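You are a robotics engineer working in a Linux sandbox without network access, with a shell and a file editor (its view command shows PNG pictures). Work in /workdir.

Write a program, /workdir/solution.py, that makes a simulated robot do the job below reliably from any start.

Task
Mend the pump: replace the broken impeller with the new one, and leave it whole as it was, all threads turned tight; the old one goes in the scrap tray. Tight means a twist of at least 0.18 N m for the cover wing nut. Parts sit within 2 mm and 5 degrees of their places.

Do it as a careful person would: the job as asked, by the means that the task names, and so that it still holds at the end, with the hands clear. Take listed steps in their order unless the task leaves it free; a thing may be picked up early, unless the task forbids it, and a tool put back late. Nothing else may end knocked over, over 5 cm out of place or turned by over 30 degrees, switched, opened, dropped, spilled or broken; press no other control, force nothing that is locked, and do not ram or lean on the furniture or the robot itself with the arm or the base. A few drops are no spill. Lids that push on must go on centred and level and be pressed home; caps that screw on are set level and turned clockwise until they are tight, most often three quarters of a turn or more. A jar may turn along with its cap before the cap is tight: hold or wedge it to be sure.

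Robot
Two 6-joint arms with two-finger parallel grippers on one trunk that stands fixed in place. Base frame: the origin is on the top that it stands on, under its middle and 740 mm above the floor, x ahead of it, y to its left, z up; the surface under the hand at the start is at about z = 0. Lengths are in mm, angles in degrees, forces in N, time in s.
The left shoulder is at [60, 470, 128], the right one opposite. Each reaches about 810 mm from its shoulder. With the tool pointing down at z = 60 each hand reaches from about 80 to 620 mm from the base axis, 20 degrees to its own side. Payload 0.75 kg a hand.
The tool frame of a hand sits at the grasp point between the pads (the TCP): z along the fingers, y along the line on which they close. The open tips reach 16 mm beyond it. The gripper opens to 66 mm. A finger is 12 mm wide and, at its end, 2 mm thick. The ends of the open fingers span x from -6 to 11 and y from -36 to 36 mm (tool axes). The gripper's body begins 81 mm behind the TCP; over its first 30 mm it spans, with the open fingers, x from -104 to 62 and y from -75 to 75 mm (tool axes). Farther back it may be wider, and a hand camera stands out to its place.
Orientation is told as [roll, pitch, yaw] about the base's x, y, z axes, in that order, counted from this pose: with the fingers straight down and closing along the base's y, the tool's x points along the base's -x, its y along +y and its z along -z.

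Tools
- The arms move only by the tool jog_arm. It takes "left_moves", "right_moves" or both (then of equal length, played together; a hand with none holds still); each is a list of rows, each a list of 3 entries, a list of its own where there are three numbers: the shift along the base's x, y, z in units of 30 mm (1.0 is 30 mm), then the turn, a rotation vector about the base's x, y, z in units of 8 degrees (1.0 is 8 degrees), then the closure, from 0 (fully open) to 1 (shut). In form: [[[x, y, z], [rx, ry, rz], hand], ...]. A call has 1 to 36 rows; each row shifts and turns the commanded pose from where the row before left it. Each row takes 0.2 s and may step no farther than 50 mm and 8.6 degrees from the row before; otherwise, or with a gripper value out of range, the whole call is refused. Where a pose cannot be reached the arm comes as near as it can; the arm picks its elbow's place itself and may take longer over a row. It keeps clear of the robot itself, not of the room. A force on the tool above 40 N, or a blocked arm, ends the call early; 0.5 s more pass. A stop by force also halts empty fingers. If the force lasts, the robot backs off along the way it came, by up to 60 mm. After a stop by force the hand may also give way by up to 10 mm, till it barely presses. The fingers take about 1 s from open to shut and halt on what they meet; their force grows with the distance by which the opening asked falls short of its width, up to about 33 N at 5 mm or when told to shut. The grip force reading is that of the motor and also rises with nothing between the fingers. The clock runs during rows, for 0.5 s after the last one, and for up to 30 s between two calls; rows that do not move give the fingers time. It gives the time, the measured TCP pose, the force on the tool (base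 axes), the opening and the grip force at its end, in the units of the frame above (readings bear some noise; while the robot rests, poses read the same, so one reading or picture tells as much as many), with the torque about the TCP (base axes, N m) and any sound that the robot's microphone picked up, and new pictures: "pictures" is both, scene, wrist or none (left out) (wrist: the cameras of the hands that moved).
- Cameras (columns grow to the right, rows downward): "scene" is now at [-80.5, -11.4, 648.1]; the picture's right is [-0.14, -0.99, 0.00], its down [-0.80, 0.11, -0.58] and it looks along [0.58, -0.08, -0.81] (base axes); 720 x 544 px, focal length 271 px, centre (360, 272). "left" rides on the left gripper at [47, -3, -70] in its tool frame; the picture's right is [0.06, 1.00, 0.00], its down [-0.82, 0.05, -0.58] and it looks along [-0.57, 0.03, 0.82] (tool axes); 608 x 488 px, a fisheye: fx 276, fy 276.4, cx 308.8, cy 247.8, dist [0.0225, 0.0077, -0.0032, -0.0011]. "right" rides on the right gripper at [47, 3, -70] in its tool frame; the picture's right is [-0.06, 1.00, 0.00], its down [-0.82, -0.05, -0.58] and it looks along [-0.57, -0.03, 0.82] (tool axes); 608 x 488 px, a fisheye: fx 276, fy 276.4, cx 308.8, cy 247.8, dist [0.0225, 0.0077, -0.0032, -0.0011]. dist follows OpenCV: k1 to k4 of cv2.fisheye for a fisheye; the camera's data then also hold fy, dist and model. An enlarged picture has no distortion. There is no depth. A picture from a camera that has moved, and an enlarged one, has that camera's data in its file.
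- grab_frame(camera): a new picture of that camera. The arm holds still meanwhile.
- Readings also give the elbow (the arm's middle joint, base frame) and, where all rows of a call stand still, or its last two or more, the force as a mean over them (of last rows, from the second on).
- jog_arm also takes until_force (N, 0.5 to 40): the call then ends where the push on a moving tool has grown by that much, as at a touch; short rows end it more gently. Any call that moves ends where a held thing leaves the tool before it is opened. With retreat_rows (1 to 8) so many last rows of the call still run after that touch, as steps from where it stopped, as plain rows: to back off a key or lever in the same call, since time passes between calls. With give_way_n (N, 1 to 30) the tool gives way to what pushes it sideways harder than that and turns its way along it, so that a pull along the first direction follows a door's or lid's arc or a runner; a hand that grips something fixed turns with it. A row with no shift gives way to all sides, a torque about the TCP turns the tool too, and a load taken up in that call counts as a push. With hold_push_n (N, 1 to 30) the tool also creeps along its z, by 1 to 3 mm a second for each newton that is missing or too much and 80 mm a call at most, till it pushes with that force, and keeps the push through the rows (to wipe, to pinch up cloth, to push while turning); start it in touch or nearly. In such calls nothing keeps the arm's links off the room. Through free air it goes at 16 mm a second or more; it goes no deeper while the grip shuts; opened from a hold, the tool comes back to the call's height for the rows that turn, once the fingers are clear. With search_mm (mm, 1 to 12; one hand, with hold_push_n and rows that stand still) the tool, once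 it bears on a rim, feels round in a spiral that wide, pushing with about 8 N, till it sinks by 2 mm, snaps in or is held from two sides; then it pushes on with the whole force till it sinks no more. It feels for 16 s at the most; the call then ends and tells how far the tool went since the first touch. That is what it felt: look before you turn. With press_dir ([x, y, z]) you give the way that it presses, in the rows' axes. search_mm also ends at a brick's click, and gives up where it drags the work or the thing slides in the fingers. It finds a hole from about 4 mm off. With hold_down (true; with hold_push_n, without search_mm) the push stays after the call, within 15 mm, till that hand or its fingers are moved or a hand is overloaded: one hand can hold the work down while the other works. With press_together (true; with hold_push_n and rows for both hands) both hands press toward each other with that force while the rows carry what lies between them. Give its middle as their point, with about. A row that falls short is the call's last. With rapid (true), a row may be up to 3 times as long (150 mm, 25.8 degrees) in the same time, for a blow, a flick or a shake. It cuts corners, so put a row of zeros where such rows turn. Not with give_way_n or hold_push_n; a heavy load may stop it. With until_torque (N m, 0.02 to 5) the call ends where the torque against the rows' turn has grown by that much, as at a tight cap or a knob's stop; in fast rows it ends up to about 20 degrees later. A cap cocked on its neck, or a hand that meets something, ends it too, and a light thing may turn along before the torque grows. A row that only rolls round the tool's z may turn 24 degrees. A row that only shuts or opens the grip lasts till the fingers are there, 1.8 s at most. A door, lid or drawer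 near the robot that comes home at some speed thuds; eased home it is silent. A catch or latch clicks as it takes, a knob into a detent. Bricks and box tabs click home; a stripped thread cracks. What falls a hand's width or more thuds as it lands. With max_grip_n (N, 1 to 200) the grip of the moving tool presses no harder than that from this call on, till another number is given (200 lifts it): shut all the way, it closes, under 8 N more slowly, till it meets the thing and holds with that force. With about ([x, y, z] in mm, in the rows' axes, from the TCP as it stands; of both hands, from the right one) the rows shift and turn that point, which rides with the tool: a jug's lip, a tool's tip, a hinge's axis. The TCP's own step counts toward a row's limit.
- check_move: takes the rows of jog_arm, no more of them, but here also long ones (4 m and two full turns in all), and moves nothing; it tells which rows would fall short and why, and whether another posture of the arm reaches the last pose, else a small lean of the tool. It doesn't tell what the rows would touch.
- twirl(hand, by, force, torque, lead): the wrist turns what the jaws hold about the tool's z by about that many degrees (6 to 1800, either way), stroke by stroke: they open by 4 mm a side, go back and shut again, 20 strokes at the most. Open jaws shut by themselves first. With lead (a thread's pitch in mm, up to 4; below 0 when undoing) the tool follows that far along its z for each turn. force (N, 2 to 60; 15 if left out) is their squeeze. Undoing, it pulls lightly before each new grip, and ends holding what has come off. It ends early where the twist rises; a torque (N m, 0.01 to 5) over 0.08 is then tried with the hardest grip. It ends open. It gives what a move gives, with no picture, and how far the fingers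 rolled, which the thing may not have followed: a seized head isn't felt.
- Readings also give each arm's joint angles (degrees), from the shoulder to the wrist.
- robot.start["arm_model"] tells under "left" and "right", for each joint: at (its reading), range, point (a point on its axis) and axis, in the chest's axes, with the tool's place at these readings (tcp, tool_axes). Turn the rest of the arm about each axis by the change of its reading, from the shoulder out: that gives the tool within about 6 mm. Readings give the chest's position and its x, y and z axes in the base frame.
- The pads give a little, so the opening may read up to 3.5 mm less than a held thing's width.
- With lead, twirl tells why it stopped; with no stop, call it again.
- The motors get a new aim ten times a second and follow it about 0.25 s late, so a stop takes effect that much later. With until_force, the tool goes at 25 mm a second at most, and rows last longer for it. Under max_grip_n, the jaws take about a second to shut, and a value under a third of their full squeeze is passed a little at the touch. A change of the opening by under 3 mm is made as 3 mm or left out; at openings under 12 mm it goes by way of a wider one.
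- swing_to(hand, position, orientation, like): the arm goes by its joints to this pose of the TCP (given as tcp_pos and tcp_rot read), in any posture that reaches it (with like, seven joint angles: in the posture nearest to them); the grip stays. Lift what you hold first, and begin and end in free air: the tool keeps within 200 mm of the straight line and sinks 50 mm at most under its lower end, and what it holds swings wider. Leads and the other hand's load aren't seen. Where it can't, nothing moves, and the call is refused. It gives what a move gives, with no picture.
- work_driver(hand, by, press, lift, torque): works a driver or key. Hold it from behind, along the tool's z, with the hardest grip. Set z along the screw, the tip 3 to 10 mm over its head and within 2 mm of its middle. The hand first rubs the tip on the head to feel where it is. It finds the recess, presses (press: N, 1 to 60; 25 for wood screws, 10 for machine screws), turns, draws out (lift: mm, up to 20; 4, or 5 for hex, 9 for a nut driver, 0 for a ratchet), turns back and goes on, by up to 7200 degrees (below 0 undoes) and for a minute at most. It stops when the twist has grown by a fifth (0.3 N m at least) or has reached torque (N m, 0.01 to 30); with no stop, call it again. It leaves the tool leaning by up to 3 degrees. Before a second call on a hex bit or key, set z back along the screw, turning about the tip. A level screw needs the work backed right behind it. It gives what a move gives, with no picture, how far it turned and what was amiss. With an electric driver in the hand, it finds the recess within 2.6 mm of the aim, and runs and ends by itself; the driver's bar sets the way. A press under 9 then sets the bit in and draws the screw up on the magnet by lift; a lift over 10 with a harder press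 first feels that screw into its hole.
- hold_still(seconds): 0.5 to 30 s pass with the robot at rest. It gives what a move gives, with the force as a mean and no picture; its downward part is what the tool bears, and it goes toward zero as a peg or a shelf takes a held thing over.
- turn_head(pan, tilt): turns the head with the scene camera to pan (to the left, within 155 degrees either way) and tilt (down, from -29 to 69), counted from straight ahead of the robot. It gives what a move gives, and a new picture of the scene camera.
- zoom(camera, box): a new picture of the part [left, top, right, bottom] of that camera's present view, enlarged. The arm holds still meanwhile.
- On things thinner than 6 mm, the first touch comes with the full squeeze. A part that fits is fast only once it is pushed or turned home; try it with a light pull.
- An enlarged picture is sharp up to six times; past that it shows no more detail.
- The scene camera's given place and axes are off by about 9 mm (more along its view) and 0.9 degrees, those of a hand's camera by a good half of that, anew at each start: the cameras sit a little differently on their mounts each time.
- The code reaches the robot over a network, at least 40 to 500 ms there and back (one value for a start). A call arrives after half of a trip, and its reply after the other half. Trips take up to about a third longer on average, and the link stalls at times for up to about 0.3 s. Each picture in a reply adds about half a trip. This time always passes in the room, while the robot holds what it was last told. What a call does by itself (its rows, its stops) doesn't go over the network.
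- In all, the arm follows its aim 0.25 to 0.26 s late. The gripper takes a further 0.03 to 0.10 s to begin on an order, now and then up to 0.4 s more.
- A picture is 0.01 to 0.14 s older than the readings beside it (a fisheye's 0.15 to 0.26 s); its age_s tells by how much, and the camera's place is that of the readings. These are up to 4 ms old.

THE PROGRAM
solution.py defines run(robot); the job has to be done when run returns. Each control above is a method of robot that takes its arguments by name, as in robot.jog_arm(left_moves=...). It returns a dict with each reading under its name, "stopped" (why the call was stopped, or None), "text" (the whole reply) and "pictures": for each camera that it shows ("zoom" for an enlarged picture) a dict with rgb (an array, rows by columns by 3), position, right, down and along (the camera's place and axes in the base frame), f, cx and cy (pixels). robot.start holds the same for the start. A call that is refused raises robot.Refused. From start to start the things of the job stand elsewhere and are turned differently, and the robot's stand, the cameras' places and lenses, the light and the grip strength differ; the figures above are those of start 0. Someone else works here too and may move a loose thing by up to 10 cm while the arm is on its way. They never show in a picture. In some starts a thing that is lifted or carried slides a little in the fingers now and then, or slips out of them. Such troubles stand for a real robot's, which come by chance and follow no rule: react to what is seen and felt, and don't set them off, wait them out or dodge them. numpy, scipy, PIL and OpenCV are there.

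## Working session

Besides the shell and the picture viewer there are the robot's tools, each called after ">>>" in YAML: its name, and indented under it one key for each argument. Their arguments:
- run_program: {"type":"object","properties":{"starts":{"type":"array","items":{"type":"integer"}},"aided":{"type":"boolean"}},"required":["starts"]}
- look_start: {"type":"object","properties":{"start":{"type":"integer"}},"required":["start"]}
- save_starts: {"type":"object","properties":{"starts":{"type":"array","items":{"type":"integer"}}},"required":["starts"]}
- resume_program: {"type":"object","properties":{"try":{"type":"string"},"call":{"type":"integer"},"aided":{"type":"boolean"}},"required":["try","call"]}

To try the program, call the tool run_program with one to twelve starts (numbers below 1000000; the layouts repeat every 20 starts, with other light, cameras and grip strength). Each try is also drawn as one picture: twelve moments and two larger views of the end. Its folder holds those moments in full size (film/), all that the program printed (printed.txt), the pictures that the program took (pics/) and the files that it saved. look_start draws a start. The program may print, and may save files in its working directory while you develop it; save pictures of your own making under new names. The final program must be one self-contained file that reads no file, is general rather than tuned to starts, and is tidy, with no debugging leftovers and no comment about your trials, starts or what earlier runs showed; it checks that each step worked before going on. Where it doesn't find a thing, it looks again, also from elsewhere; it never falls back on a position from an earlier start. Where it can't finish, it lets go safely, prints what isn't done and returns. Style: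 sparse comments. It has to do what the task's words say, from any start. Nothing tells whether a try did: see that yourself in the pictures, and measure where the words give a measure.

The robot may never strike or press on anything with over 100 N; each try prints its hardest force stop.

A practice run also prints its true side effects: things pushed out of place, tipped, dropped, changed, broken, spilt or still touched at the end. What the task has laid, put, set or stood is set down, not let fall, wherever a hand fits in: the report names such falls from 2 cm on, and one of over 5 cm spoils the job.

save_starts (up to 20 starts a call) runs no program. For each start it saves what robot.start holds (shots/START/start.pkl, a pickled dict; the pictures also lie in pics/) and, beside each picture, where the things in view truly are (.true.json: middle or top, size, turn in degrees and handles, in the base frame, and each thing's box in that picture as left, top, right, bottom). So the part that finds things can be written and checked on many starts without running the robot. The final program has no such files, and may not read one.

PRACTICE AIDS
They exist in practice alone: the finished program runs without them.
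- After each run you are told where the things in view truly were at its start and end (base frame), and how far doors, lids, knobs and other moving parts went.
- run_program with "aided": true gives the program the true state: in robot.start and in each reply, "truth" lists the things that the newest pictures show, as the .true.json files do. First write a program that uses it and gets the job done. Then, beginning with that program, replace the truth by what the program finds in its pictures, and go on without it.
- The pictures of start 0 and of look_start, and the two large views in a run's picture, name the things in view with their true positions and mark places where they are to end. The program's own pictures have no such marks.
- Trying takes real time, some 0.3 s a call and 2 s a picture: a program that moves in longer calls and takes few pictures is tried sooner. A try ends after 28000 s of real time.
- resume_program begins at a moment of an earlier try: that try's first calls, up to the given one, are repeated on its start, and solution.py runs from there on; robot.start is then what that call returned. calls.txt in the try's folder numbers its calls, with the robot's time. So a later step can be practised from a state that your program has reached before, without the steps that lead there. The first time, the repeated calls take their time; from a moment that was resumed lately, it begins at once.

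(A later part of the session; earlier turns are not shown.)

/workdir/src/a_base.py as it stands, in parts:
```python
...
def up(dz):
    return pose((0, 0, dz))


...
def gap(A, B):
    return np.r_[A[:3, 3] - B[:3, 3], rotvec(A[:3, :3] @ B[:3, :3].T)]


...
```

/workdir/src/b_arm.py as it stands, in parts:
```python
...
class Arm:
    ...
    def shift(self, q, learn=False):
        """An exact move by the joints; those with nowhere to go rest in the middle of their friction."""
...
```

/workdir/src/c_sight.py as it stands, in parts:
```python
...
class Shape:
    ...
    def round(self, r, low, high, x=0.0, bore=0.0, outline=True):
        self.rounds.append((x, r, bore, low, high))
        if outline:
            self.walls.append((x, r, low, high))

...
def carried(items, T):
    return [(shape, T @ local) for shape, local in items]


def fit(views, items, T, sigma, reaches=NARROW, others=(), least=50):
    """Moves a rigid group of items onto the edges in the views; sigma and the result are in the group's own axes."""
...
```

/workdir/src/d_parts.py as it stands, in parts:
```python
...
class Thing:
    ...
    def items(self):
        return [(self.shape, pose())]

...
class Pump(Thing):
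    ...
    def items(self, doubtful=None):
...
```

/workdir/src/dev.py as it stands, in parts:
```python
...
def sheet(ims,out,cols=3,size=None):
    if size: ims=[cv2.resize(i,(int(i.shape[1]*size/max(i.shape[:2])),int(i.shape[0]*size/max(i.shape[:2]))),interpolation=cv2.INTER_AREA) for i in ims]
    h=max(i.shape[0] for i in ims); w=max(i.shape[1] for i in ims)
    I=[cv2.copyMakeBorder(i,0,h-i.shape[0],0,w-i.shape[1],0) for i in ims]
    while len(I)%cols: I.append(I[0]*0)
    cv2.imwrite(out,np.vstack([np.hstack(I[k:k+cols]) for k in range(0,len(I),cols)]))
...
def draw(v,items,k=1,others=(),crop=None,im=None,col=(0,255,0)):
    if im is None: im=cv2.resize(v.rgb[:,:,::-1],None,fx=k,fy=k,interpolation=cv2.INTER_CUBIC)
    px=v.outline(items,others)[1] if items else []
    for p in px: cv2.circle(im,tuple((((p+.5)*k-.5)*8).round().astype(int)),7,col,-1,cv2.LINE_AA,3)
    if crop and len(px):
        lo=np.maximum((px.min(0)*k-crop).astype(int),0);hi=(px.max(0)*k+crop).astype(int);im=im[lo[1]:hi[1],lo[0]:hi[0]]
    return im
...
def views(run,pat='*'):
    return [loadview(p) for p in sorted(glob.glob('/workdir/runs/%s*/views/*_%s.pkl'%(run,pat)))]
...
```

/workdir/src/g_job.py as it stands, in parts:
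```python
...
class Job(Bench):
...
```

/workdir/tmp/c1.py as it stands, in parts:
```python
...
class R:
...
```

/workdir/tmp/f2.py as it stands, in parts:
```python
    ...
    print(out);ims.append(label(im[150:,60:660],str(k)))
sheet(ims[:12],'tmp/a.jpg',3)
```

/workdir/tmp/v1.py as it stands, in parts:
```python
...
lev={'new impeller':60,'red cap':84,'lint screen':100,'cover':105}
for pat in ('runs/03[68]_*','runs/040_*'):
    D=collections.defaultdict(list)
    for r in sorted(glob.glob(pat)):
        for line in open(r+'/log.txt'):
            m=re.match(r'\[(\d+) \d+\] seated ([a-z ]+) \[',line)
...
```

```bash
cd /workdir && ./lg 040_start77 8 10 "trim|examine|stance" | grep -v "^\S* \S* settled 0" | cut -c1-140 | sed -n '8,110p'
```

```text
[559 1032] TEXT heard: thud thud
[559 1032] TROUBLE dropped
[565 1047] part red cap 0.86 [3.76 0.67 0.76 0.4 -0.88 0.15]
[571 1056] settled 3 [0.16 -0.34 0.1 -0.1 -0. -0.01]
[573 1060] grip red cap 16.8 [-0.43 0.29 -0.1 0.13 0.1 0.02] 3
[576 1062] held red cap 0.74 [0.93 0.55 -0.35 0. 0.09 -0.47] width 16.8
[579 1070] held red cap 0.82 [-0.13 0.01 0.18 -0.02 -0.91 0.41] width 16.8
[582 1075] lay red cap [-0.17 0.39 0.22 0.14 -0.06 -0.]
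[586 1079] part red cap 0.81 [0.15 0.28 -0.26 -0.35 0.01 -0.06]
[588 1082] part red cap 0.97 [-0.16 -0.03 0.3 -0.28 -0.18 0.13]
[593 1090] grip red cap 16.8 [0.33 1.82 1.33 0.18 -0.23 0.04] 0
[596 1093] held red cap 0.92 [-0.66 0.15 0.17 0.12 0.47 0.24] width 16.8
[598 1100] held red cap 0.97 [0.07 0.01 -0.23 0.12 -0.4 -0.06] width 16.8
[599 1100] pump 0.86 [0.24 0.72 2.38 0.01 -0.26 0.02]
[607 1113] settled 4 [-0.09 -0.12 0.59 0.41 -0.26 -0.01]
[609 1115] approach red cap (0, 0) 0.7 4 [0.12 0. 4.48 0.05 -0.09 -0.04] [10.3 17.5 1.8]
[611 1118] TEXT heard: snap snap
[611 1118] press 10 [348.26 -14.64 104.14 -0.08 0.08 59.67] [6.9 10.4 18.9] 16.8
[615 1122] part red cap 0.95 [-0.23 -0.42 0.8 -0.03 -0.09 0.01]
[616 1122] pump 0.8 [-0.22 -0.41 0.28 0.07 -0.18 -0.01]
[616 1122] seated red cap [-0.01 0.02 0.51 -0.09 -0.04 -89.98] 0.02
[616 1122] STEP 9 fit the lint screen wall 1823
[618 1130] part lint screen 0.96 [0.16 0.58 1.66 0.2 -0.03 -0.02]
[623 1138] grip lint screen 12.6 [0.45 0.27 1.22 -0.11 -0.04 -0.14] 0
[626 1141] held lint screen 0.93 [0.15 -0.43 -0.37 -0.15 -0.03 -0.] width 12.6
[628 1148] held lint screen 0.92 [-0.02 -0.03 0.02 0.46 -0.08 0.1] width 12.6
[629 1148] pump 0.83 [-0.02 -0.23 0.46 -0.07 -0.14 -0.04]
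[635 1158] approach lint screen (0, 0) 0.9 0 [0.3 0.2 1.52 0.05 0.13 -0.05] [10.9 17.5 1.9]
[638 1162] down [0.54 0.49 1. 0.23 -0.02 -0.05] [10.2 15.1 3.2]
[642 1166] part lint screen 0.95 [0.64 0.53 0.02 0.29 0.16 0.09]
[643 1166] pump 0.78 [0.18 0.04 0.41 -0.17 -0.14 -0.09]
[643 1166] seated lint screen [0.48 -0.47 -0.39 0.15 -0.29 0.12] 0.12
[643 1166] STEP 10 fit the cover wall 1877
[645 1174] part cover 0.83 [-0.21 1.1 1.19 -0.19 -0.02 -0.03]
[654 1187] settled 5 [-0.06 0.41 -0.08 0.37 0.19 0.07]
[656 1190] grip cover 30.9 [0.06 -0.1 0.57 -0.36 -0.14 -0.15] 5
[659 1193] held cover 0.9 [0.41 0.02 0.27 0.02 0.21 -0.04] width 30.9
[661 1200] held cover 0.81 [0. -0.1 0.16 0.08 0.04 -0.03] width 30.9
[662 1200] pump 0.78 [-0.19 0.3 1.32 0.1 -0.07 0.1]
[666 1208] settled 1 [0.06 -0.3 0.68 0.09 0.03 0.21]
[668 1211] approach cover (0, 0) 0.86 1 [-0.53 0.66 12.39 0.58 -0.21 0.08] [10.3 17.8 5.2]
[670 1213] push 3 0.99 [5.1 9.1 18.7] 30.9 [348.89 -17.94 154.23 0.46 -0.15 2.25]
[671 1214] push 6 0.92 [0.9 2.5 14.4] 30.9 [348.97 -17.98 154.15 0.44 -0.14 2.25]
[675 1220] held cover 0.83 [1.43 -0.23 -0.37 0.59 3.29 -0.] width 30.9
[676 1220] pump 0.79 [-0.01 -0.18 0.53 0.05 -0.1 0.01]
[681 1229] settled 2 [-0.21 -0.16 -0.25 -0.03 0.06 0.01]
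[683 1232] approach cover (0, 0) 0.75 2 [0.41 0.86 13.03 0.3 -0.15 0.01] [8.8 16.2 6.4]
[685 1234] push 3 2.13 [-5.9 -8.6 2.3] 30.9 [348.7 -18.26 154.4 0.86 -3.32 2.4]
[686 1235] push 6 2.05 [3.9 4.3 16.2] 30.9 [348.72 -18.14 154.32 0.86 -3.31 2.4]
[690 1241] held cover 0.84 [2.29 -0.07 -0.53 0.2 5.39 -0.11] width 30.9
[693 1248] held cover 0.89 [-0.09 0.05 -0.1 0.03 -0.11 0.13] width 30.9
[696 1254] lay cover [0.07 1.61 0.57 0.46 -0.18 -0.06]
[700 1258] part cover 0.86 [0.05 -0.55 -0.24 -0.26 -0.05 0.]
[700 1258] TROUBLE the cover lay askew in the fingers
[710 1272] part cover 0.83 [-0.23 0.44 1.18 -0.18 0.02 -0.01]
[716 1282] grip cover 30.9 [-0.56 0.43 0.42 0.02 0.18 -0.18] 0
[719 1285] held cover 0.9 [-0.02 0.83 0.3 -0.05 0.11 0.01] width 30.9
[721 1292] held cover 0.81 [0.24 -0.03 0.66 -0.01 0.25 3.61] width 30.9
[722 1292] pump 0.76 [0.2 0.2 0.93 0.18 -0.12 0.07]
[735 1312] settled 10 [0.13 0.83 -1.06 0.14 0. -0.02]
[737 1314] approach cover (0, 0) 2.4 10 [0.06 0.8 12.47 0.3 -0.15 0.04] [10.7 17.8 5.6]
[739 1317] push 3 0.09 [3.5 7.5 10.7] 30.9 [349.7 -17.25 153.32 0.54 -0.46 5.92]
[740 1318] push 6 -3.3 [5.6 9.1 15.4] 31.3 [349.73 -17.21 149.94 0.16 -0.33 5.96]
[742 1321] down [-0.16 0.94 7.4 0.63 -0.35 0.] [9.9 16.5 6.2]
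[743 1322] push 5 5.79 [-0.4 -0.3 11.9] 31.3 [349.4 -17.44 150.12 0.9 -0.76 6.03]
[744 1324] push 9 5.12 [2.8 5.7 15.4] 31.5 [349.2 -17.17 149.45 0.79 -0.78 6.11]
[745 1325] push 13 2.41 [5.5 10.4 23.7] 31.8 [348.5 -16.3 146.74 0.73 -0.67 6.5]
[749 1330] held cover 0.84 [0.92 -1.66 -1.25 3.83 1.34 3.28] width 31.3
[750 1330] pump 0.76 [0.2 -0.16 0.53 0.16 -0.08 -0.09]
[763 1350] settled 10 [-0.01 -0.68 -0.56 -0.19 -0.1 0.05]
[765 1352] approach cover (0, 0) 1.96 10 [0.16 0.8 15.23 0.7 -0.29 -0.05] [8.5 13.9 8.]
[767 1355] push 3 4.17 [-3.8 -8.2 4.] 30.8 [350.16 -19.43 155.88 4.51 -1.5 9.13]
[768 1356] push 6 1.58 [4.6 7.3 16.7] 31.1 [350.27 -19.22 153.29 4.52 -1.5 9.22]
[772 1362] held cover 0.83 [3.58 0.41 -1.38 -0.54 7.95 1.12] width 31.1
[775 1369] held cover 0.86 [-0.12 0.05 -0.03 -0.1 -0.1 0.09] width 31.1
[778 1374] lay cover [0.46 1.25 0.41 0.19 0.01 -0.12]
[782 1378] part cover 0.85 [-0.6 -0.76 -0.54 -0.46 0.04 -0.22]
[782 1378] TROUBLE the cover lay askew in the fingers
[792 1393] part cover 0.83 [0.44 1.06 1.36 -0.13 0.03 -0.18]
[798 1402] grip cover 30.9 [-0.43 -0.26 -0.39 -0.28 0.33 0.01] 0
[801 1405] held cover 0.89 [0.11 0.48 0.14 -0.03 0.19 -0.09] width 30.9
[803 1412] held cover 0.81 [-0.01 -0.07 0.14 0.07 0.04 -0.01] width 30.9
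[804 1412] pump 0.77 [-0.25 -0.16 0.4 0.1 -0.09 0.07]
[808 1420] settled 1 [0.23 -0.02 -0.76 -0.02 0.1 0.03]
[810 1422] approach cover (0, 0) 0.85 1 [-0.43 0.35 13.11 0.35 -0.18 -0.04] [8.7 17. 8.7]
[812 1425] push 3 2.06 [-6.4 -10.7 1.9] 30.9 [347.98 -18.78 153.26 0.55 0.06 2.34]
[813 1426] push 6 1.95 [6.6 11.1 21.] 30.9 [348.01 -18.76 153.15 0.59 -0.02 2.34]
[817 1432] held cover 0.81 [1.27 -0.16 -0.4 0.42 3.07 -0.04] width 30.9
[818 1432] pump 0.77 [-0.36 0.14 0.45 0.12 -0.08 0.02]
[831 1451] settled 10 [-0.19 -1.06 -0.6 -0.08 -0.23 -0.09]
[833 1454] approach cover (0, 0) 3.08 10 [1.47 -0.18 11.62 0.12 -0.33 -0.05] [11.3 17.1 4.8]
[835 1456] push 3 -4.28 [-0.5 0.8 3.5] 30.9 [349.62 -19.41 146.72 0.5 -2.94 2.29]
[837 1459] down [1.37 -0.55 2.75 0.1 -0.22 -0.06] [11. 16.5 3.3]
[838 1460] push 5 -2.29 [2.3 4.7 11.6] 30.9 [348.32 -19.52 139.81 0.59 -2.86 2.36]
[842 1464] part cover 0.78 [0.59 -0.92 -0.24 0.08 0.17 -0.34]
[843 1464] pump 0.82 [0.18 -0.31 -0.05 0.08 -0.17 0.03]
[843 1464] seated cover [-0.62 -0.4 -0.19 -0.14 -0.26 179.64] -0.35
```

```bash
cd /workdir && cat > tmp/v5.py <<'E'
from c1 import *
import glob,re
from multiprocessing import Pool
def work(r):
    j=Job(R(0));out=[];ims=[]
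    for p in j.nuts+[j.cover]:p.local=None
    lines=[l for l in open(r+'/log.txt') if ' approach ' in l]
    for l,v in zip(lines,views(r[5:],'touch')):
        if 'approach cover' not in l: continue
        e=v.extra;C=e['tool']@e['grasp']
        fc=fit([v],j.cover.items(),C,[2,2,1,1,3,2]);C2=fc.T
        v.blinds.append((j.cover.shape,C2))
        P=e['seat']@up(-105)
        f=fit([v],j.pump.items(),P,[2,2,.5,.15,.15,1],(2,1.2,.8,.5))
        Rz=e['tool'][:3,:3]
        d=gap(f.T@up(105),P@up(105));a=gap(C,P@up(105));m=gap(C2,f.T@up(105))
        out.append('%s q%.2f/%.2f pump-shift(tool) %s %.1f  aim %s  true miss %s'%(r[-10:].replace('_start',' '),fc.quality,f.quality,(Rz.T@d[:3]).round(1),d[5],(Rz.T@a[:3]).round(1),(Rz.T@m[:3])[:2].round(1)))
        if r[-2:] in('77','58') and len(ims)<2: ims.append(draw(v,carried(j.pump.items(),f.T),k=3,crop=40))
    return out,ims
with Pool(6) as p:
    ims=[]
    for s,i in p.map(work,sorted(glob.glob('runs/03[68]_*')+glob.glob('runs/040_*'))):
        ims+=i
        for x in s: print(re.sub(' +',' ',x))
sheet(ims,'tmp/a.jpg',2,900)
E
python3 tmp/v5.py
```

```text
36 21 q0.82/0.96 pump-shift(tool) [ 0. -0.6 0.2] -0.4 aim [-0.3 0.1 -9. ] true miss [-0.3 0.7]
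36 43 q0.80/0.97 pump-shift(tool) [-0.2 -0.2 -1.4] -0.3 aim [ -0.3 0.2 -10.5] true miss [-0.1 0.3]
36 44 q0.73/0.88 pump-shift(tool) [ 0.4 0.7 -0.9] 0.0 aim [ 0.5 -0.3 -7.1] true miss [ 0.1 -1.1]
36 47 q0.80/0.91 pump-shift(tool) [ 0.2 0.6 -0.5] 0.2 aim [ 0.1 0.2 -10.5] true miss [ 0.1 -0.5]
36 48 q0.77/0.99 pump-shift(tool) [ 0.1 0.5 -1.7] 0.2 aim [ -0. 0.2 -10.3] true miss [-0.2 -0.4]
36 49 q0.83/0.85 pump-shift(tool) [ 0. -1.1 -0.6] 0.2 aim [-0.1 -0.4 -8.3] true miss [-0.2 0.8]
36 50 q0.86/0.93 pump-shift(tool) [-0.2 0.6 -0.8] -0.1 aim [-0.2 -0.2 -9.7] true miss [ 0.7 -0.9]
36 51 q0.68/0.83 pump-shift(tool) [ 0.1 0.5 -0.8] 0.1 aim [ 0.3 0.6 -7. ] true miss [0.1 0.1]
36 52 q0.85/0.79 pump-shift(tool) [ 0.1 0.6 -0.3] -0.1 aim [ 0.6 0.1 -9. ] true miss [ 0.3 -0.4]
36 53 q0.83/1.00 pump-shift(tool) [-0.4 0.7 -0.1] -0.1 aim [-0.3 -0.1 -8.4] true miss [ 0.1 -0.8]
36 57 q0.85/0.97 pump-shift(tool) [ 0.3 -0.2 -0.9] -0.2 aim [ -1.3 0.4 -11.5] true miss [1.1 0.8]
38 54 q0.76/0.94 pump-shift(tool) [ 0.1 0.9 -1.1] -0.3 aim [ 0. -0. -8.6] true miss [-0.2 -1.1]
38 55 q0.79/0.98 pump-shift(tool) [-0.1 -0.3 -0.8] 0.1 aim [ 0.2 0.3 -7.9] true miss [0.3 0.5]
38 56 q0.85/0.99 pump-shift(tool) [-0.3 0.5 -0.8] -0.1 aim [ 0.1 -0.4 -8.6] true miss [ 0.3 -0.8]
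38 57 q0.37/0.92 pump-shift(tool) [ 0.6 -0. -0.3] -0.3 aim [ -0.2 0.1 -12.4] true miss [ 0.9 -0.2]
38 57 q0.53/0.95 pump-shift(tool) [ 0.2 0.3 -0.5] -0.3 aim [-1.4 0.9 -9.5] true miss [ 1.4 -0.1]
38 57 q0.38/0.95 pump-shift(tool) [ 0.3 0.3 -0.4] -0.3 aim [ 1.9 0.6 -7. ] true miss [ 4.5 -0.3]
38 58 q0.83/0.84 pump-shift(tool) [ 0. -0.4 -0.5] 0.0 aim [ 0. -0.3 -9.4] true miss [0. 0.2]
38 59 q0.84/0.88 pump-shift(tool) [ 0.2 0.5 -0.2] -0.1 aim [ -0.6 0.3 -10. ] true miss [-0.8 -0.2]
38 60 q0.85/0.99 pump-shift(tool) [ 0.5 -0.1 -0. ] 0.6 aim [ 0.3 -0.3 -7.9] true miss [-0.1 -0.2]
38 61 q0.81/0.83 pump-shift(tool) [ 0.3 0.8 -1.4] -0.3 aim [ -1.2 0.6 -10.1] true miss [-0.8 -0.2]
38 62 q0.86/0.86 pump-shift(tool) [-0.6 -0.2 -0.2] -0.2 aim [ 0.2 -0.1 -9.5] true miss [0.6 0. ]
38 65 q0.83/0.99 pump-shift(tool) [-0.2 -0.3 0.2] 0.2 aim [-0. -0.5 -7.7] true miss [ 0.2 -0.1]
38 66 q0.81/0.89 pump-shift(tool) [-0.4 0.2 0.3] -0.3 aim [ 0.3 -0.4 -5.9] true miss [ 0.8 -0.6]
38 75 q0.83/0.97 pump-shift(tool) [-0.7 0.2 0. ] 0.1 aim [ -0.2 -0.6 -10.4] true miss [ 0.4 -0.8]
40 63 q0.88/0.99 pump-shift(tool) [-0. 0.3 -0.3] -0.1 aim [ 0.5 -0.3 -8.6] true miss [ 0.5 -0.6]
40 64 q0.72/0.97 pump-shift(tool) [-0.2 0.2 0.1] 0.0 aim [ 0.5 -0.1 -7.4] true miss [ 0.6 -0.3]
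40 67 q0.89/0.99 pump-shift(tool) [-0.7 0.8 0.1] 0.1 aim [ 0.4 -0.2 -9.5] true miss [ 1.2 -1.1]
40 68 q0.83/0.88 pump-shift(tool) [-0.1 0.3 0.1] -0.1 aim [ 0. -0.4 -8. ] true miss [ 0. -0.8]
40 69 q0.89/0.88 pump-shift(tool) [-0.5 0.2 -0.7] -0.2 aim [-0.1 -0.1 -9.5] true miss [ 0.4 -0.4]
40 70 q0.82/0.97 pump-shift(tool) [0.1 0.5 0.2] -0.1 aim [ -0.1 0.3 -10.1] true miss [-0.3 -0.2]
40 71 q0.84/0.90 pump-shift(tool) [-0.2 0.1 -0.7] -0.1 aim [ 0.6 -0.7 -10. ] true miss [ 1.1 -0.8]
40 73 q0.83/0.99 pump-shift(tool) [-0.6 -0. -0.1] -0.1 aim [-0.2 -0.4 -8.2] true miss [ 0.4 -0.4]
40 77 q0.78/1.00 pump-shift(tool) [-0.2 0. -0.1] 0.0 aim [ 0.5 0.8 -12.4] true miss [2.1 0.8]
40 77 q0.80/1.00 pump-shift(tool) [-0.4 0.2 -0.7] -0.0 aim [ -1.2 1. -13. ] true miss [1.5 0.9]
40 77 q0.81/1.00 pump-shift(tool) [-0.2 0.4 -0.4] -0.1 aim [ -0.3 0.9 -12.5] true miss [1.9 0.7]
40 77 q0.37/0.89 pump-shift(tool) [ 0.2 0.4 -0.5] 0.0 aim [ -0.9 2. -15.1] true miss [-0.4 2.5]
40 77 q0.79/1.00 pump-shift(tool) [-0.4 0.7 -0.8] -0.0 aim [ 0.4 0.5 -13.1] true miss [ 2. -0.1]
40 77 q0.81/1.00 pump-shift(tool) [-0.6 0.5 -0.8] -0.1 aim [ -2.1 -0.1 -11.5] true miss [ 0.6 -0.4]
40 78 q0.89/0.93 pump-shift(tool) [-0.2 -0.4 -0.8] -0.1 aim [-0.2 0.3 -8.7] true miss [0. 0.8]
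```

View /workdir/tmp/a.jpg

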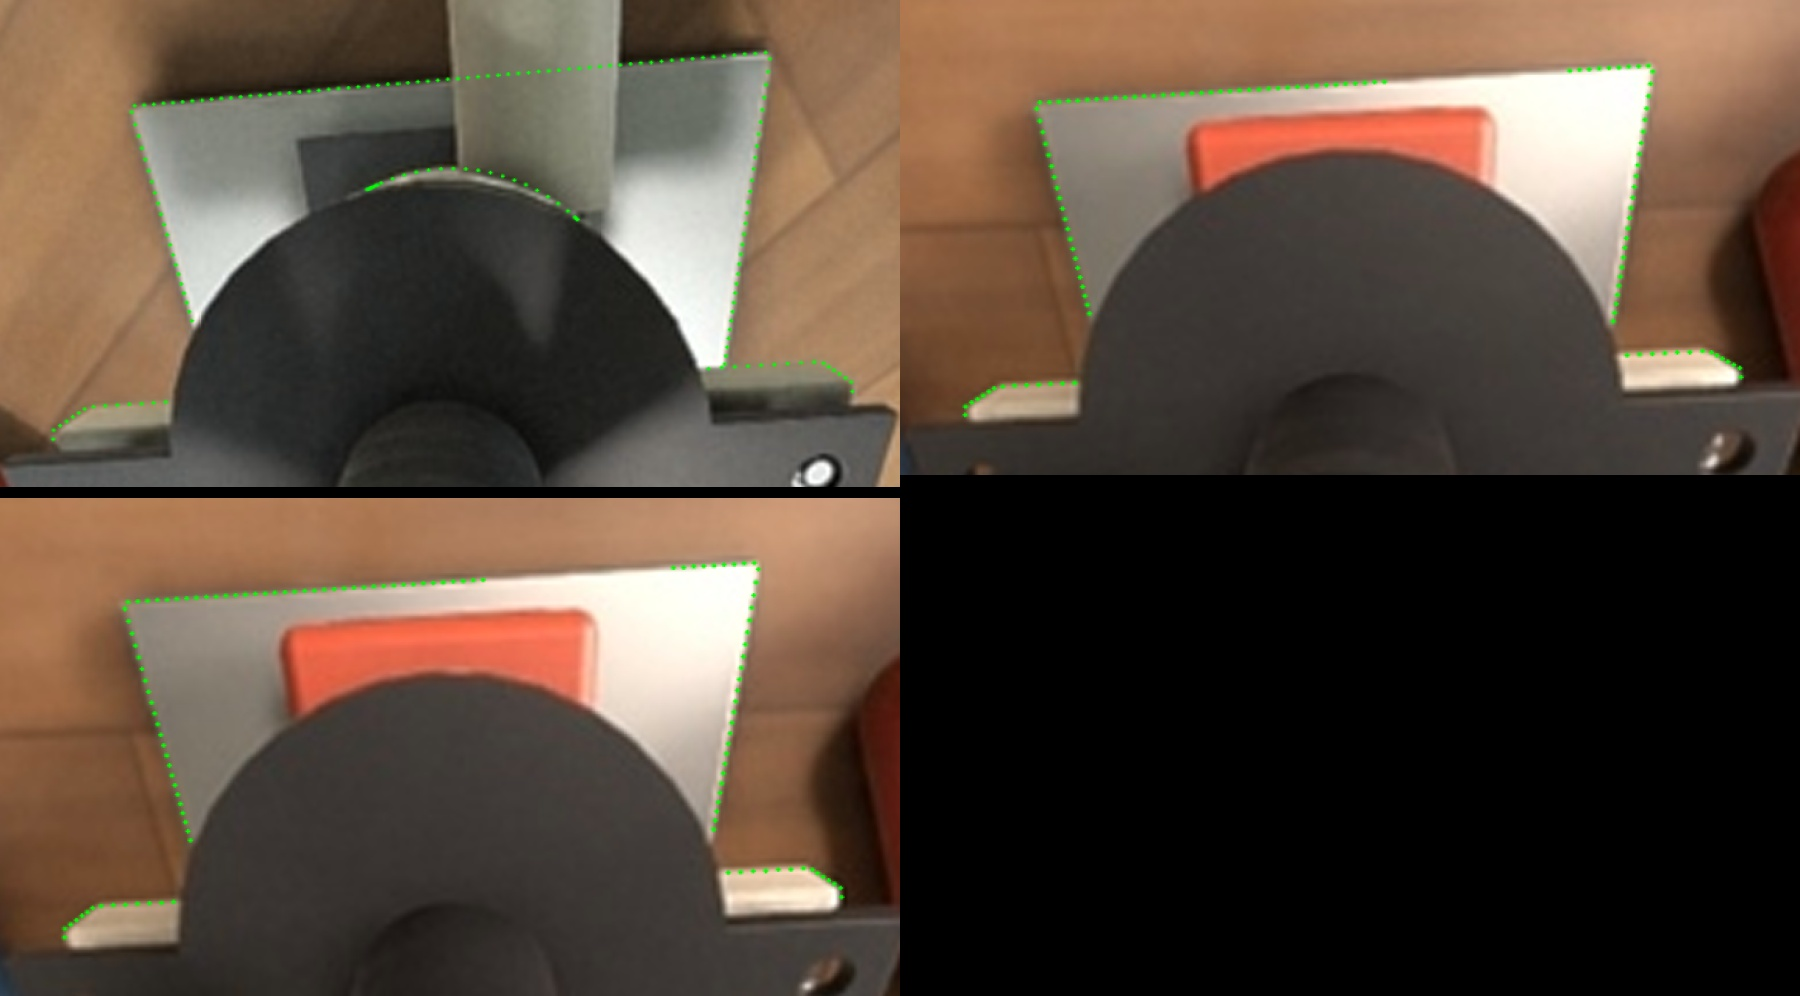

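```bash
cd /workdir && awk '/^\[7(2[2-9]|3[0-5]) /||/^\[8(19|2[0-9]|3[01]) /' runs/040_start77/log.txt | grep "trim\|settled" | sed -E 's/ +/ /g; s/\[ /[/g; s/ \]/]/g' | cut -c1-130; python3 - <<'E'
import re,glob,numpy as np
R=[]
for f in glob.glob('/workdir/runs/0[34][680]_*/log.txt'):
    for l in open(f):
        if ' trim ' in l:
            a=re.findall(r'\[([^\]]*)\]',l);R.append([np.array(a[1].split(),float),np.array(a[2].split(),float)])
R=np.array(R);print(len(R))
for j in range(6):
    s,e=R[:,0,j],R[:,1,j];m=abs(s)>.02
    out=[]
    for lo,hi in ((.02,.12),(.12,.25),(.25,.5),(.5,3)):
        k=(abs(s)>lo)&(abs(s)<=hi);x=e[k]*np.sign(s[k]);out.append('%d: %.2f±%.2f'%(k.sum(),x.mean() if k.any() else 0,x.std() if k.any() else 0))
    print(j,'still: %.3f (>.1: %.2f)'%(e[~m].std(),(abs(e[~m])>.1).mean()),*out,sep=' | ')
E
```

```text
[726 1300] trim [0. 0. 0.18 0. 0. 0.] [-0.01 -0.08 0.05 0.01 0.01 0.] [-0.06 -0.1] [0.07 -0.04]
[727 1302] trim [0. 0. 0. 0. 0. 0.02] [0.01 0.02 -0.01 -0.02 0.19 -0.01] [-0.06 -0.1] [0.07 -0.05]
[728 1303] trim [0. 0. 0. 0. -0.22 0.] [-0.01 -0.04 -0.28 0.01 0.2 -0.01] [-0.06 -0.1] [0.07 -0.05]
[729 1304] trim [0. 0.21 0. 0. 0. 0.] [0.01 -0.19 0.68 0. -0.68 0.01] [-0.06 -0.1] [0.07 -0.05]
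[730 1305] trim [0. -0.29 0.19 -0.11 0. 0.] [0.01 0.29 -0.25 -0.13 0.24 0.03] [-0.04 -0.1] [0.09 -0.05]
[731 1307] trim [0. -0.15 0. 0. 0. 0.] [0. -0.14 0.28 0.04 -0.1 0.] [-0.07 -0.08] [0.12 -0.02]
[732 1308] trim [0. 0. -0.15 0. 0. 0.] [-0.01 -0.06 0.09 -0.03 -0.23 -0.05] [-0.05 -0.08] [0.11 -0.02]
[733 1309] trim [0. 0. 0. 0.11 0. 0.] [0.01 -0.02 0. -0.11 -0.04 0.01] [-0.05 -0.09] [0.11 -0.01]
[734 1310] trim [0. 0. 0.19 0. 0. 0.] [-0. 0.01 -0.23 0.22 0.23 0.01] [-0.05 -0.09] [0.11 -0.01]
[735 1312] trim [0. 0. 0. -0.13 0. 0.] [-0. -0.02 0.03 -0.07 0.12 -0.01] [-0.05 -0.07] [0.11 0.01]
[735 1312] settled 10 [0.13 0.83 -1.06 0.14 0. -0.02]
[822 1440] trim [0. 0.42 0. 0. 0. 0.] [0. 0.21 0.21 0.09 -0.09 -0.02] [-0.05 -0.04] [0.11 0.04]
[823 1441] trim [0. -0.33 0. 0. 0. 0.15] [0.02 0.33 -0.13 0. 0.15 -0.15] [-0.07 -0.04] [0.09 0.04]
[824 1442] trim [0. -0.26 0. 0. 0. 0.16] [-0.01 0.22 -0.12 0.05 0.21 -0.17] [-0.11 -0.04] [0.12 0.04]
[825 1444] trim [0. 0. -0.28 0. 0. 0.] [0.02 -0.06 0.11 0. -0.17 -0.] [-0.13 -0.04] [0.14 0.04]
[826 1445] trim [0. 0. 0. -0.14 0. 0.] [0. -0.01 -0.07 0.13 -0.01 -0.] [-0.13 -0.05] [0.14 0.05]
[827 1446] trim [0. 0. 0. -0.13 0. 0.] [-0. -0.01 -0.01 0.14 0.01 0.06] [-0.13 -0.05] [0.14 0.05]
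[828 1448] trim [0. 0. 0. -0.13 0. 0.] [-0.02 -0.02 0.01 0.12 0.02 -0.01] [-0.13 -0.05] [0.14 0.05]
[829 1449] trim [0. 0. 0. 0. 0. 0.02] [0. -0.01 -0. -0. 0. -0.02] [-0.13 -0.05] [0.14 0.05]
[830 1450] trim [0. 0. 0. 0. 0. 0.02] [0. -0.01 -0.01 -0. 0.01 -0.02] [-0.13 -0.05] [0.14 0.05]
[831 1451] trim [0. 0.12 0. 0. 0. 0.] [-0.01 -0.06 -0.01 0.03 -0.14 -0.01] [-0.13 -0.05] [0.14 0.05]
[831 1451] settled 10 [-0.19 -1.06 -0.6 -0.08 -0.23 -0.09]
2459
0 | still: 0.021 (>.1: 0.00) | 40: 0.02±0.07 | 55: -0.02±0.06 | 45: -0.02±0.08 | 14: -0.03±0.06
1 | still: 0.074 (>.1: 0.07) | 28: 0.03±0.11 | 875: -0.01±0.14 | 203: -0.04±0.17 | 13: -0.06±0.26
2 | still: 0.110 (>.1: 0.13) | 0: 0.00±0.00 | 143: 0.03±0.19 | 100: -0.00±0.23 | 28: -0.04±0.32
3 | still: 0.061 (>.1: 0.10) | 111: 0.05±0.12 | 675: 0.01±0.13 | 186: -0.02±0.15 | 59: -0.05±0.12
4 | still: 0.134 (>.1: 0.31) | 0: 0.00±0.00 | 298: 0.00±0.19 | 211: -0.01±0.21 | 28: -0.08±0.21
5 | still: 0.065 (>.1: 0.08) | 130: -0.02±0.11 | 429: 0.08±0.14 | 375: 0.00±0.14 | 475: -0.05±0.16
```

```bash
cd /workdir && ls && wc -l src/* && cat mk.sh
```

```text
b.sh
build.sh
lg
mk.sh
old
pics
runs
shots
solution.py
src
start0
tmp
  107 src/a_base.py
  242 src/b_arm.py
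  284 src/c_sight.py
  215 src/d_parts.py
   94 src/dev.py
  217 src/e_hand.py
  210 src/f_find.py
  474 src/g_job.py
   21 src/kin0.py
  104 src/vis0.py
   69 src/x_dev.py
   20 src/y_run.py
 2057 total
#!/bin/bash
# mk.sh [resume checkpoint|-] [until] [tries] [finish] [extra file]
cd /workdir; R=${1:--}; [ "$R" = - ] && R=None || R="'/workdir/runs/$R'"
echo "RESUME, UNTIL, TRIES, FINISH = $R, ${2:-99}, ${3:-5}, ${4:-1}" > tmp/cfg.py
./build.sh src/a_base.py src/b_arm.py src/c_sight.py src/d_parts.py src/e_hand.py src/f_find.py src/g_job.py src/x_dev.py tmp/cfg.py src/y_run.py $5; python3 -c "import solution" && python3 -m pyflakes solution.py 2>/dev/null | head
```

```bash
cd /workdir && cat src/a_base.py src/b_arm.py
```

```text
import itertools
import time

import cv2
import numpy as np
from scipy.optimize import least_squares
from scipy.spatial import ConvexHull
from scipy.spatial.transform import Rotation as Rot

DOWN = np.diag([-1.0, 1.0, -1.0])
JOINTS = [0, 1, 3, 4, 5, 6]
FAIR, GOOD, SURE = 0.5, 0.55, 0.8
NARROW, WIDE = (3, 2, 1.2, 0.8, 0.5), (7, 4.5, 3, 2, 1.2, 0.8, 0.5)
PICTURE_AGE = 0.35


class Failed(Exception):
    pass


class Stopped(Failed):
    pass


def norm(v):
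    return float(np.linalg.norm(v))


def unit(v):
    return np.asarray(v, float) / (norm(v) + 1e-12)


def wrap(angle, period=360.0):
    return (angle + period / 2) % period - period / 2


def rot(vector):
    return cv2.Rodrigues(np.radians(np.asarray(vector, float)))[0]


def rotvec(R):
    return Rot.from_matrix(R).as_rotvec(degrees=True)


def rz(angle):
    return rot([0, 0, angle])


def turn_onto(a, b):
    axis = np.cross(unit(a), unit(b))
    return rot(unit(axis) * np.degrees(np.arctan2(norm(axis), unit(a) @ unit(b))))


def pose(p=(0, 0, 0), R=None):
    T = np.eye(4)
    T[:3, 3] = p
    if R is not None:
        T[:3, :3] = R
    return T


def up(dz):
    return pose((0, 0, dz))


def inv(T):
    return pose(-T[:3, :3].T @ T[:3, 3], T[:3, :3].T)


def apply(T, points):
    return np.asarray(points, float) @ T[:3, :3].T + T[:3, 3]


def nudge(x):
    return pose(x[:3], rot(x[3:]))


def gap(A, B):
    return np.r_[A[:3, 3] - B[:3, 3], rotvec(A[:3, :3] @ B[:3, :3].T)]


def heading(T):
    return float(np.degrees(np.arctan2(T[1, 0] - T[0, 1], T[0, 0] + T[1, 1])))


def lean(T):
    return float(np.degrees(np.arccos(np.clip(T[2, 2], -1, 1))))


def upright(p, yaw=0.0):
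    return pose(p, rz(yaw))


def spun(angle):
    return pose(R=rz(angle))


def levelled(T, pivot=0.0):
    """The same pose without its lean, which is taken out about a point on its axis."""
    return upright(apply(T, [0, 0, pivot]) - [0, 0, pivot], heading(T))


def nearest_rotation(M):
    u, _, v = np.linalg.svd(M)
    return u @ v


from a_base import *

class Chain:
    def __init__(self, model, chest):
        self.at = np.array(model['at'])[JOINTS]
        self.points = np.array(model['point'])[JOINTS] + chest
        self.axes = np.array([unit(model['axis'][j]) for j in JOINTS])
        self.home = pose(np.array(model['tcp']) + chest, nearest_rotation(np.array(model['tool_axes']).T))

    def walk(self, q):
        T, axes, points = np.eye(4), [], []
        for axis, point, angle in zip(self.axes, self.points, q - self.at):
            axes.append(T[:3, :3] @ axis)
            points.append(apply(T, point))
            R = rot(axis * angle)
            T = T @ pose(point - R @ point, R)
        return T @ self.home, np.array(axes), np.array(points)

    def forward(self, q):
        return self.walk(q)[0]

    def jacobian(self, q, tip=(0, 0, 0)):
        T, axes, points = self.walk(q)
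        return np.vstack([np.radians(np.cross(axes, apply(T, tip) - points).T), axes.T])

    def inverse(self, T, q):
        q, weight = np.array(q, float), np.array([1, 1, 1, 5, 5, 5.0])
        for _ in range(40):
            J = self.jacobian(q) * weight[:, None]
            step = np.linalg.solve(J.T @ J + 0.005 * np.eye(6), J.T @ (weight * gap(T, self.forward(q))))
            q += step * min(1, 20 / (np.abs(step).max() + 1e-9))
            if np.abs(step).max() < 2e-3:
                break
        return q


def tool_pose(spec):
    """A spec is [x, y, z, lean about x, lean about y, yaw]; its yaw counts whole turns."""
    return pose(spec[:3], rot([spec[3], spec[4], 0]) @ rz(spec[5]) @ DOWN)


def tool_spec(T, near_yaw):
    tilt = turn_onto([0, 0, -1], T[:3, 2])
    yaw = heading(tilt.T @ T[:3, :3] @ DOWN)
    return np.r_[T[:3, 3], rotvec(tilt)[:2], near_yaw + wrap(yaw - near_yaw)]


def above(spec, height):
    return np.r_[spec[:2], spec[2] + height, spec[3:]]


class Arm:
    """One arm, driven by joint angles with its sag and friction fed forward."""

    JITTER = np.array([0.06, 0.12, 0.15, 0.11, 0.17, 0.14])
    STIFFNESS = np.array([2.3, 3.8, 6.4, 0.9, 1.5, 0.3])
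    REACH = 601.0
    ROLL = 168.0

    def __init__(self, link, side):
        self.link, self.side = link, side
        start = link.robot.start
        self.chain = Chain(start['arm_model'][side], np.array([0, 0, round(start['chest position'][2])]))
        self.sign = np.sign(self.chain.axes[0, 2])
        self.shoulder = self.chain.points[1]
        self.offsets, self.base = np.zeros(6), np.zeros(3)
        self.read(start)
        self.aim, self.opening = None, 66
        self.extra_sag, self.extra_friction = np.zeros(6), np.zeros(6)

    def read(self, reply):
        R = Rot.from_euler('xyz', reply[self.side + '_tcp_rot'], degrees=True).as_matrix()
        self.reported = pose(reply[self.side + '_tcp_pos'], R @ DOWN)
        angles = np.array(reply[self.side + '_joint angles'])[JOINTS]
        fine = np.linalg.solve(self._normal(angles), self._weighted(angles).T @ (
            gap(self.reported, self.chain.forward(angles)) * [10, 10, 10, 25, 25, 25]))
        self.q = angles + fine
        self.width = reply[self.side + '_gripper_width']
        self.force = np.array(reply.get(self.side + '_mean force', reply[self.side + '_ft_force']))
        self.moment = np.array(reply[self.side + '_moment'])

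    def _weighted(self, q):
        return self.chain.jacobian(q) * np.array([10, 10, 10, 25, 25, 25.0])[:, None]

    def _normal(self, q):
        J = self._weighted(q)
        return J.T @ J + 400 * np.eye(6)

    def tool(self, q=None):
        return pose(self.base) @ self.chain.forward((self.q if q is None else q) + self.offsets)

    def spec(self, q=None):
        q = self.q if q is None else q
        return tool_spec(self.tool(q), self.sign * (q[0] - q[5]))

    def bearing(self, p):
        """The yaw at which the wrist's roll is in the middle of its range, with the tool over p."""
        d = np.asarray(p)[:2] - (self.shoulder + self.base)[:2]
        return float(np.degrees(np.arctan2(d[1], d[0])))

    def stretch(self, spec):
        T = tool_pose(spec)
        wrist = self.chain.walk(self.q)[2][4]
        return norm(apply(T, [0, 0, -norm(wrist - self.chain.forward(self.q)[:3, 3])]) - self.base - self.shoulder)

    def solve(self, spec, seed=None):
        seed = np.array(self.q if seed is None else seed)
        seed[0] = self.sign * self.bearing(spec)
        seed[5] = seed[0] - self.sign * spec[5]
        seed[2] = max(seed[2], 30)
        return self.chain.inverse(pose(-self.base) @ tool_pose(spec), seed + self.offsets) - self.offsets

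    def reaches(self, spec, margin=0.0):
        if self.stretch(spec) > 612:
            return False
        q = self.solve(spec)
        points = self.chain.walk(q)[2]
        return (norm(gap(self.tool(q), tool_pose(spec))) < 0.3 and norm(points[4] - points[1]) < self.REACH - margin
                and q[2] > 12 and abs(q[5]) < self.ROLL + 3 and -100 < q[4] < 123 and -95 < q[1] < 66)

    def within_reach(self, spec):
        """The same place, with the tool leaning outward as far as the arm's length asks for."""
        out = rz(self.bearing(spec)) @ [0, -1, 0]
        for angle in range(0, 41, 2):
            leaning = np.asarray(spec, float) + np.r_[0, 0, 0, angle * out[:2], 0]
            if self.stretch(leaning) < self.REACH:
                return leaning
        raise Failed('the %s arm does not reach that far' % self.side)

    def aim_for(self, q, sense=0.0):
        """The joints' aims at which the arm comes to rest at q; sense is the way in which each joint goes there."""
        T, _, points = self.chain.walk(q)
        elbow, wrist, tip = ([points[2], points[4], T[:3, 3]] - points[1]) @ rz(self.sign * q[0])[:, 0] / 1000
        sag = [0, -0.78 * elbow - 1.78 * wrist - 0.71 * tip, -0.38, 0, 0.8 * (wrist - tip), 0]
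        friction = [0.18, 0.47 + 1.54 * wrist, 0.45, 0.17, 0.22, 0.2]
        return q + sag + self.extra_sag + sense * (friction + self.extra_friction)

    def order(self, name, aim, **arguments):
        self.aim = None
        stopped = self.link.call(name, **arguments)['stopped']
        if stopped:
            raise Stopped(stopped)
        self.aim = aim

    def jump(self, aims):
        T = self.chain.forward(aims)
        self.order('swing_to', T, hand=self.side, position=T[:3, 3].tolist(), like=np.insert(aims, 2, 0).tolist(),
                   orientation=Rot.from_matrix(T[:3, :3] @ DOWN).as_euler('xyz', degrees=True).tolist())

    def play(self, poses):
        """Sends the poses as rows."""
        if self.aim is None:
            self.ease()
        poses = [self.aim] + poses
        steps = [gap(B, A) for A, B in zip(poses, poses[1:])] + [np.zeros(6)]
        rows = [[(d[:3] / 30).tolist(), (d[3:] / 8).tolist(), max(0.0, 1 - float(self.opening) / 66)] for d in steps]
        for k in range(0, len(rows), 36):
            self.order('jog_arm', poses[:k + 37][-1], **{self.side + '_moves': rows[k:k + 36]},
                       rapid=len(rows) > 1, pictures='none')

    def jaws(self, width):
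        self.opening = width
        self.play([])

    def go(self, *specs):
        """A quick, rough move along straight lines."""
        here, q, poses = self.spec(), self.q, []
        for spec in specs:
            d = spec - here
            n = int(max(norm(d[:3]) / 28, norm(d[3:]) / 18)) + 1
            for k in range(1, n + 1):
                last, q = q, self.solve(here + d * k / n, q)
                poses.append(self.chain.forward(self.aim_for(q, np.clip(5 * (q - last), -1, 1))))
            here = here + d
        self.play(poses + poses[-1:])

    def shift(self, q, learn=False):
        """An exact move by the joints; those with nowhere to go rest in the middle of their friction."""
        sense = np.sign(q - self.q) * (np.abs(q - self.q) > 0.02)
        before = self.q
        self.jump(self.aim_for(q, sense))
        if learn:
            note('trim', q - before, self.q - q, self.extra_sag[1:3], self.extra_friction[1:3])
            short = 0.1 * np.clip(q - self.q, -0.4, 0.4)
            self.extra_sag += short * np.abs(sense)
            self.extra_friction += short * sense

    def move(self, spec):
        self.shift(self.solve(self.within_reach(spec)))

    def glide(self, spec):
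        """An exact and straight move: the friction is taken up first, so that all joints start together."""
        here, spec, sense = self.spec(), self.within_reach(spec), np.zeros(6)
        n = int(norm(spec[:3] - here[:3]) / 20) + 1
        for k in range(1, n + 1):
            q = self.solve(here + (spec - here) * k / n)
            last, sense = sense, np.clip(5 * (q - self.q), -1, 1)
            if np.abs(sense - last)[1:3].max() > 0.8:
                self.jump(self.aim_for(self.q, 0.8 * sense))
            self.jump(self.aim_for(q, sense))

    def settle(self, spec, tip=(0, 0, 0), within=(0.4, 1.0, 0.7, 1.0), tries=10):
        """Trims the pose with as few joints as help; within: sideways, height, lean, yaw."""
        goal = tool_pose(spec) @ pose(tip)
        scale, astray = np.array(within, float)[[0, 0, 1, 2, 2, 3]], 0
        for k in range(tries + 1):
            e = gap(goal, self.tool() @ pose(tip)) / scale
            miss = max(norm(e[:2]), abs(e[2]), norm(e[3:5]), abs(e[5]))
            astray += norm(e[:3] * scale[:3]) > 5
            if astray > 3:
                raise Failed('the %s arm is held back' % self.side)
            if miss < 1 + 0.06 * k or k == tries:
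                self.trims = k
                note('settled', k, e * scale)
                return miss
            J = self.chain.jacobian(self.q + self.offsets, tip) / scale[:, None]
            noise = ((J * self.JITTER) ** 2).sum(0)
            best, step = np.inf, None
            for use in itertools.product((False, True), repeat=6):
                use = np.array(use)
                if use.any():
                    x = np.zeros(6)
                    x[use] = np.linalg.solve(J[:, use].T @ J[:, use] + 0.004 * np.eye(use.sum()), J[:, use].T @ e)
                    cost = ((e - J @ x) ** 2).sum() + noise[use].sum() + 0.004 * x @ x
                    if cost < best:
                        best, step = cost, x
            self.shift(self.q + step, learn=True)

    def bear(self, force, turn=0.0, tip=(0, 0, 0)):
        """Pulls up with this force (presses down if it is negative) and turns the last joint, counter-clockwise seen
        from above. Returns the share by which the tool has yielded, 1 being as far as in free air."""
        lever, height = np.degrees(self.chain.jacobian(self.q + self.offsets, tip)[2]) / 1000, self.spec()[2]
        effort, spin = force * lever / self.STIFFNESS, np.r_[np.zeros(5), -self.sign * turn]
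        self.jump(self.aim_for(self.q + spin, np.clip(10 * lever * np.sign(force) + spin, -1, 1)) + effort)
        return (self.spec()[2] - height) / (1000 * np.radians(lever) @ effort) if force else 0.0

    def roll(self, turn):
        self.bear(0, turn)

    def ease(self):
        self.bear(0)
```

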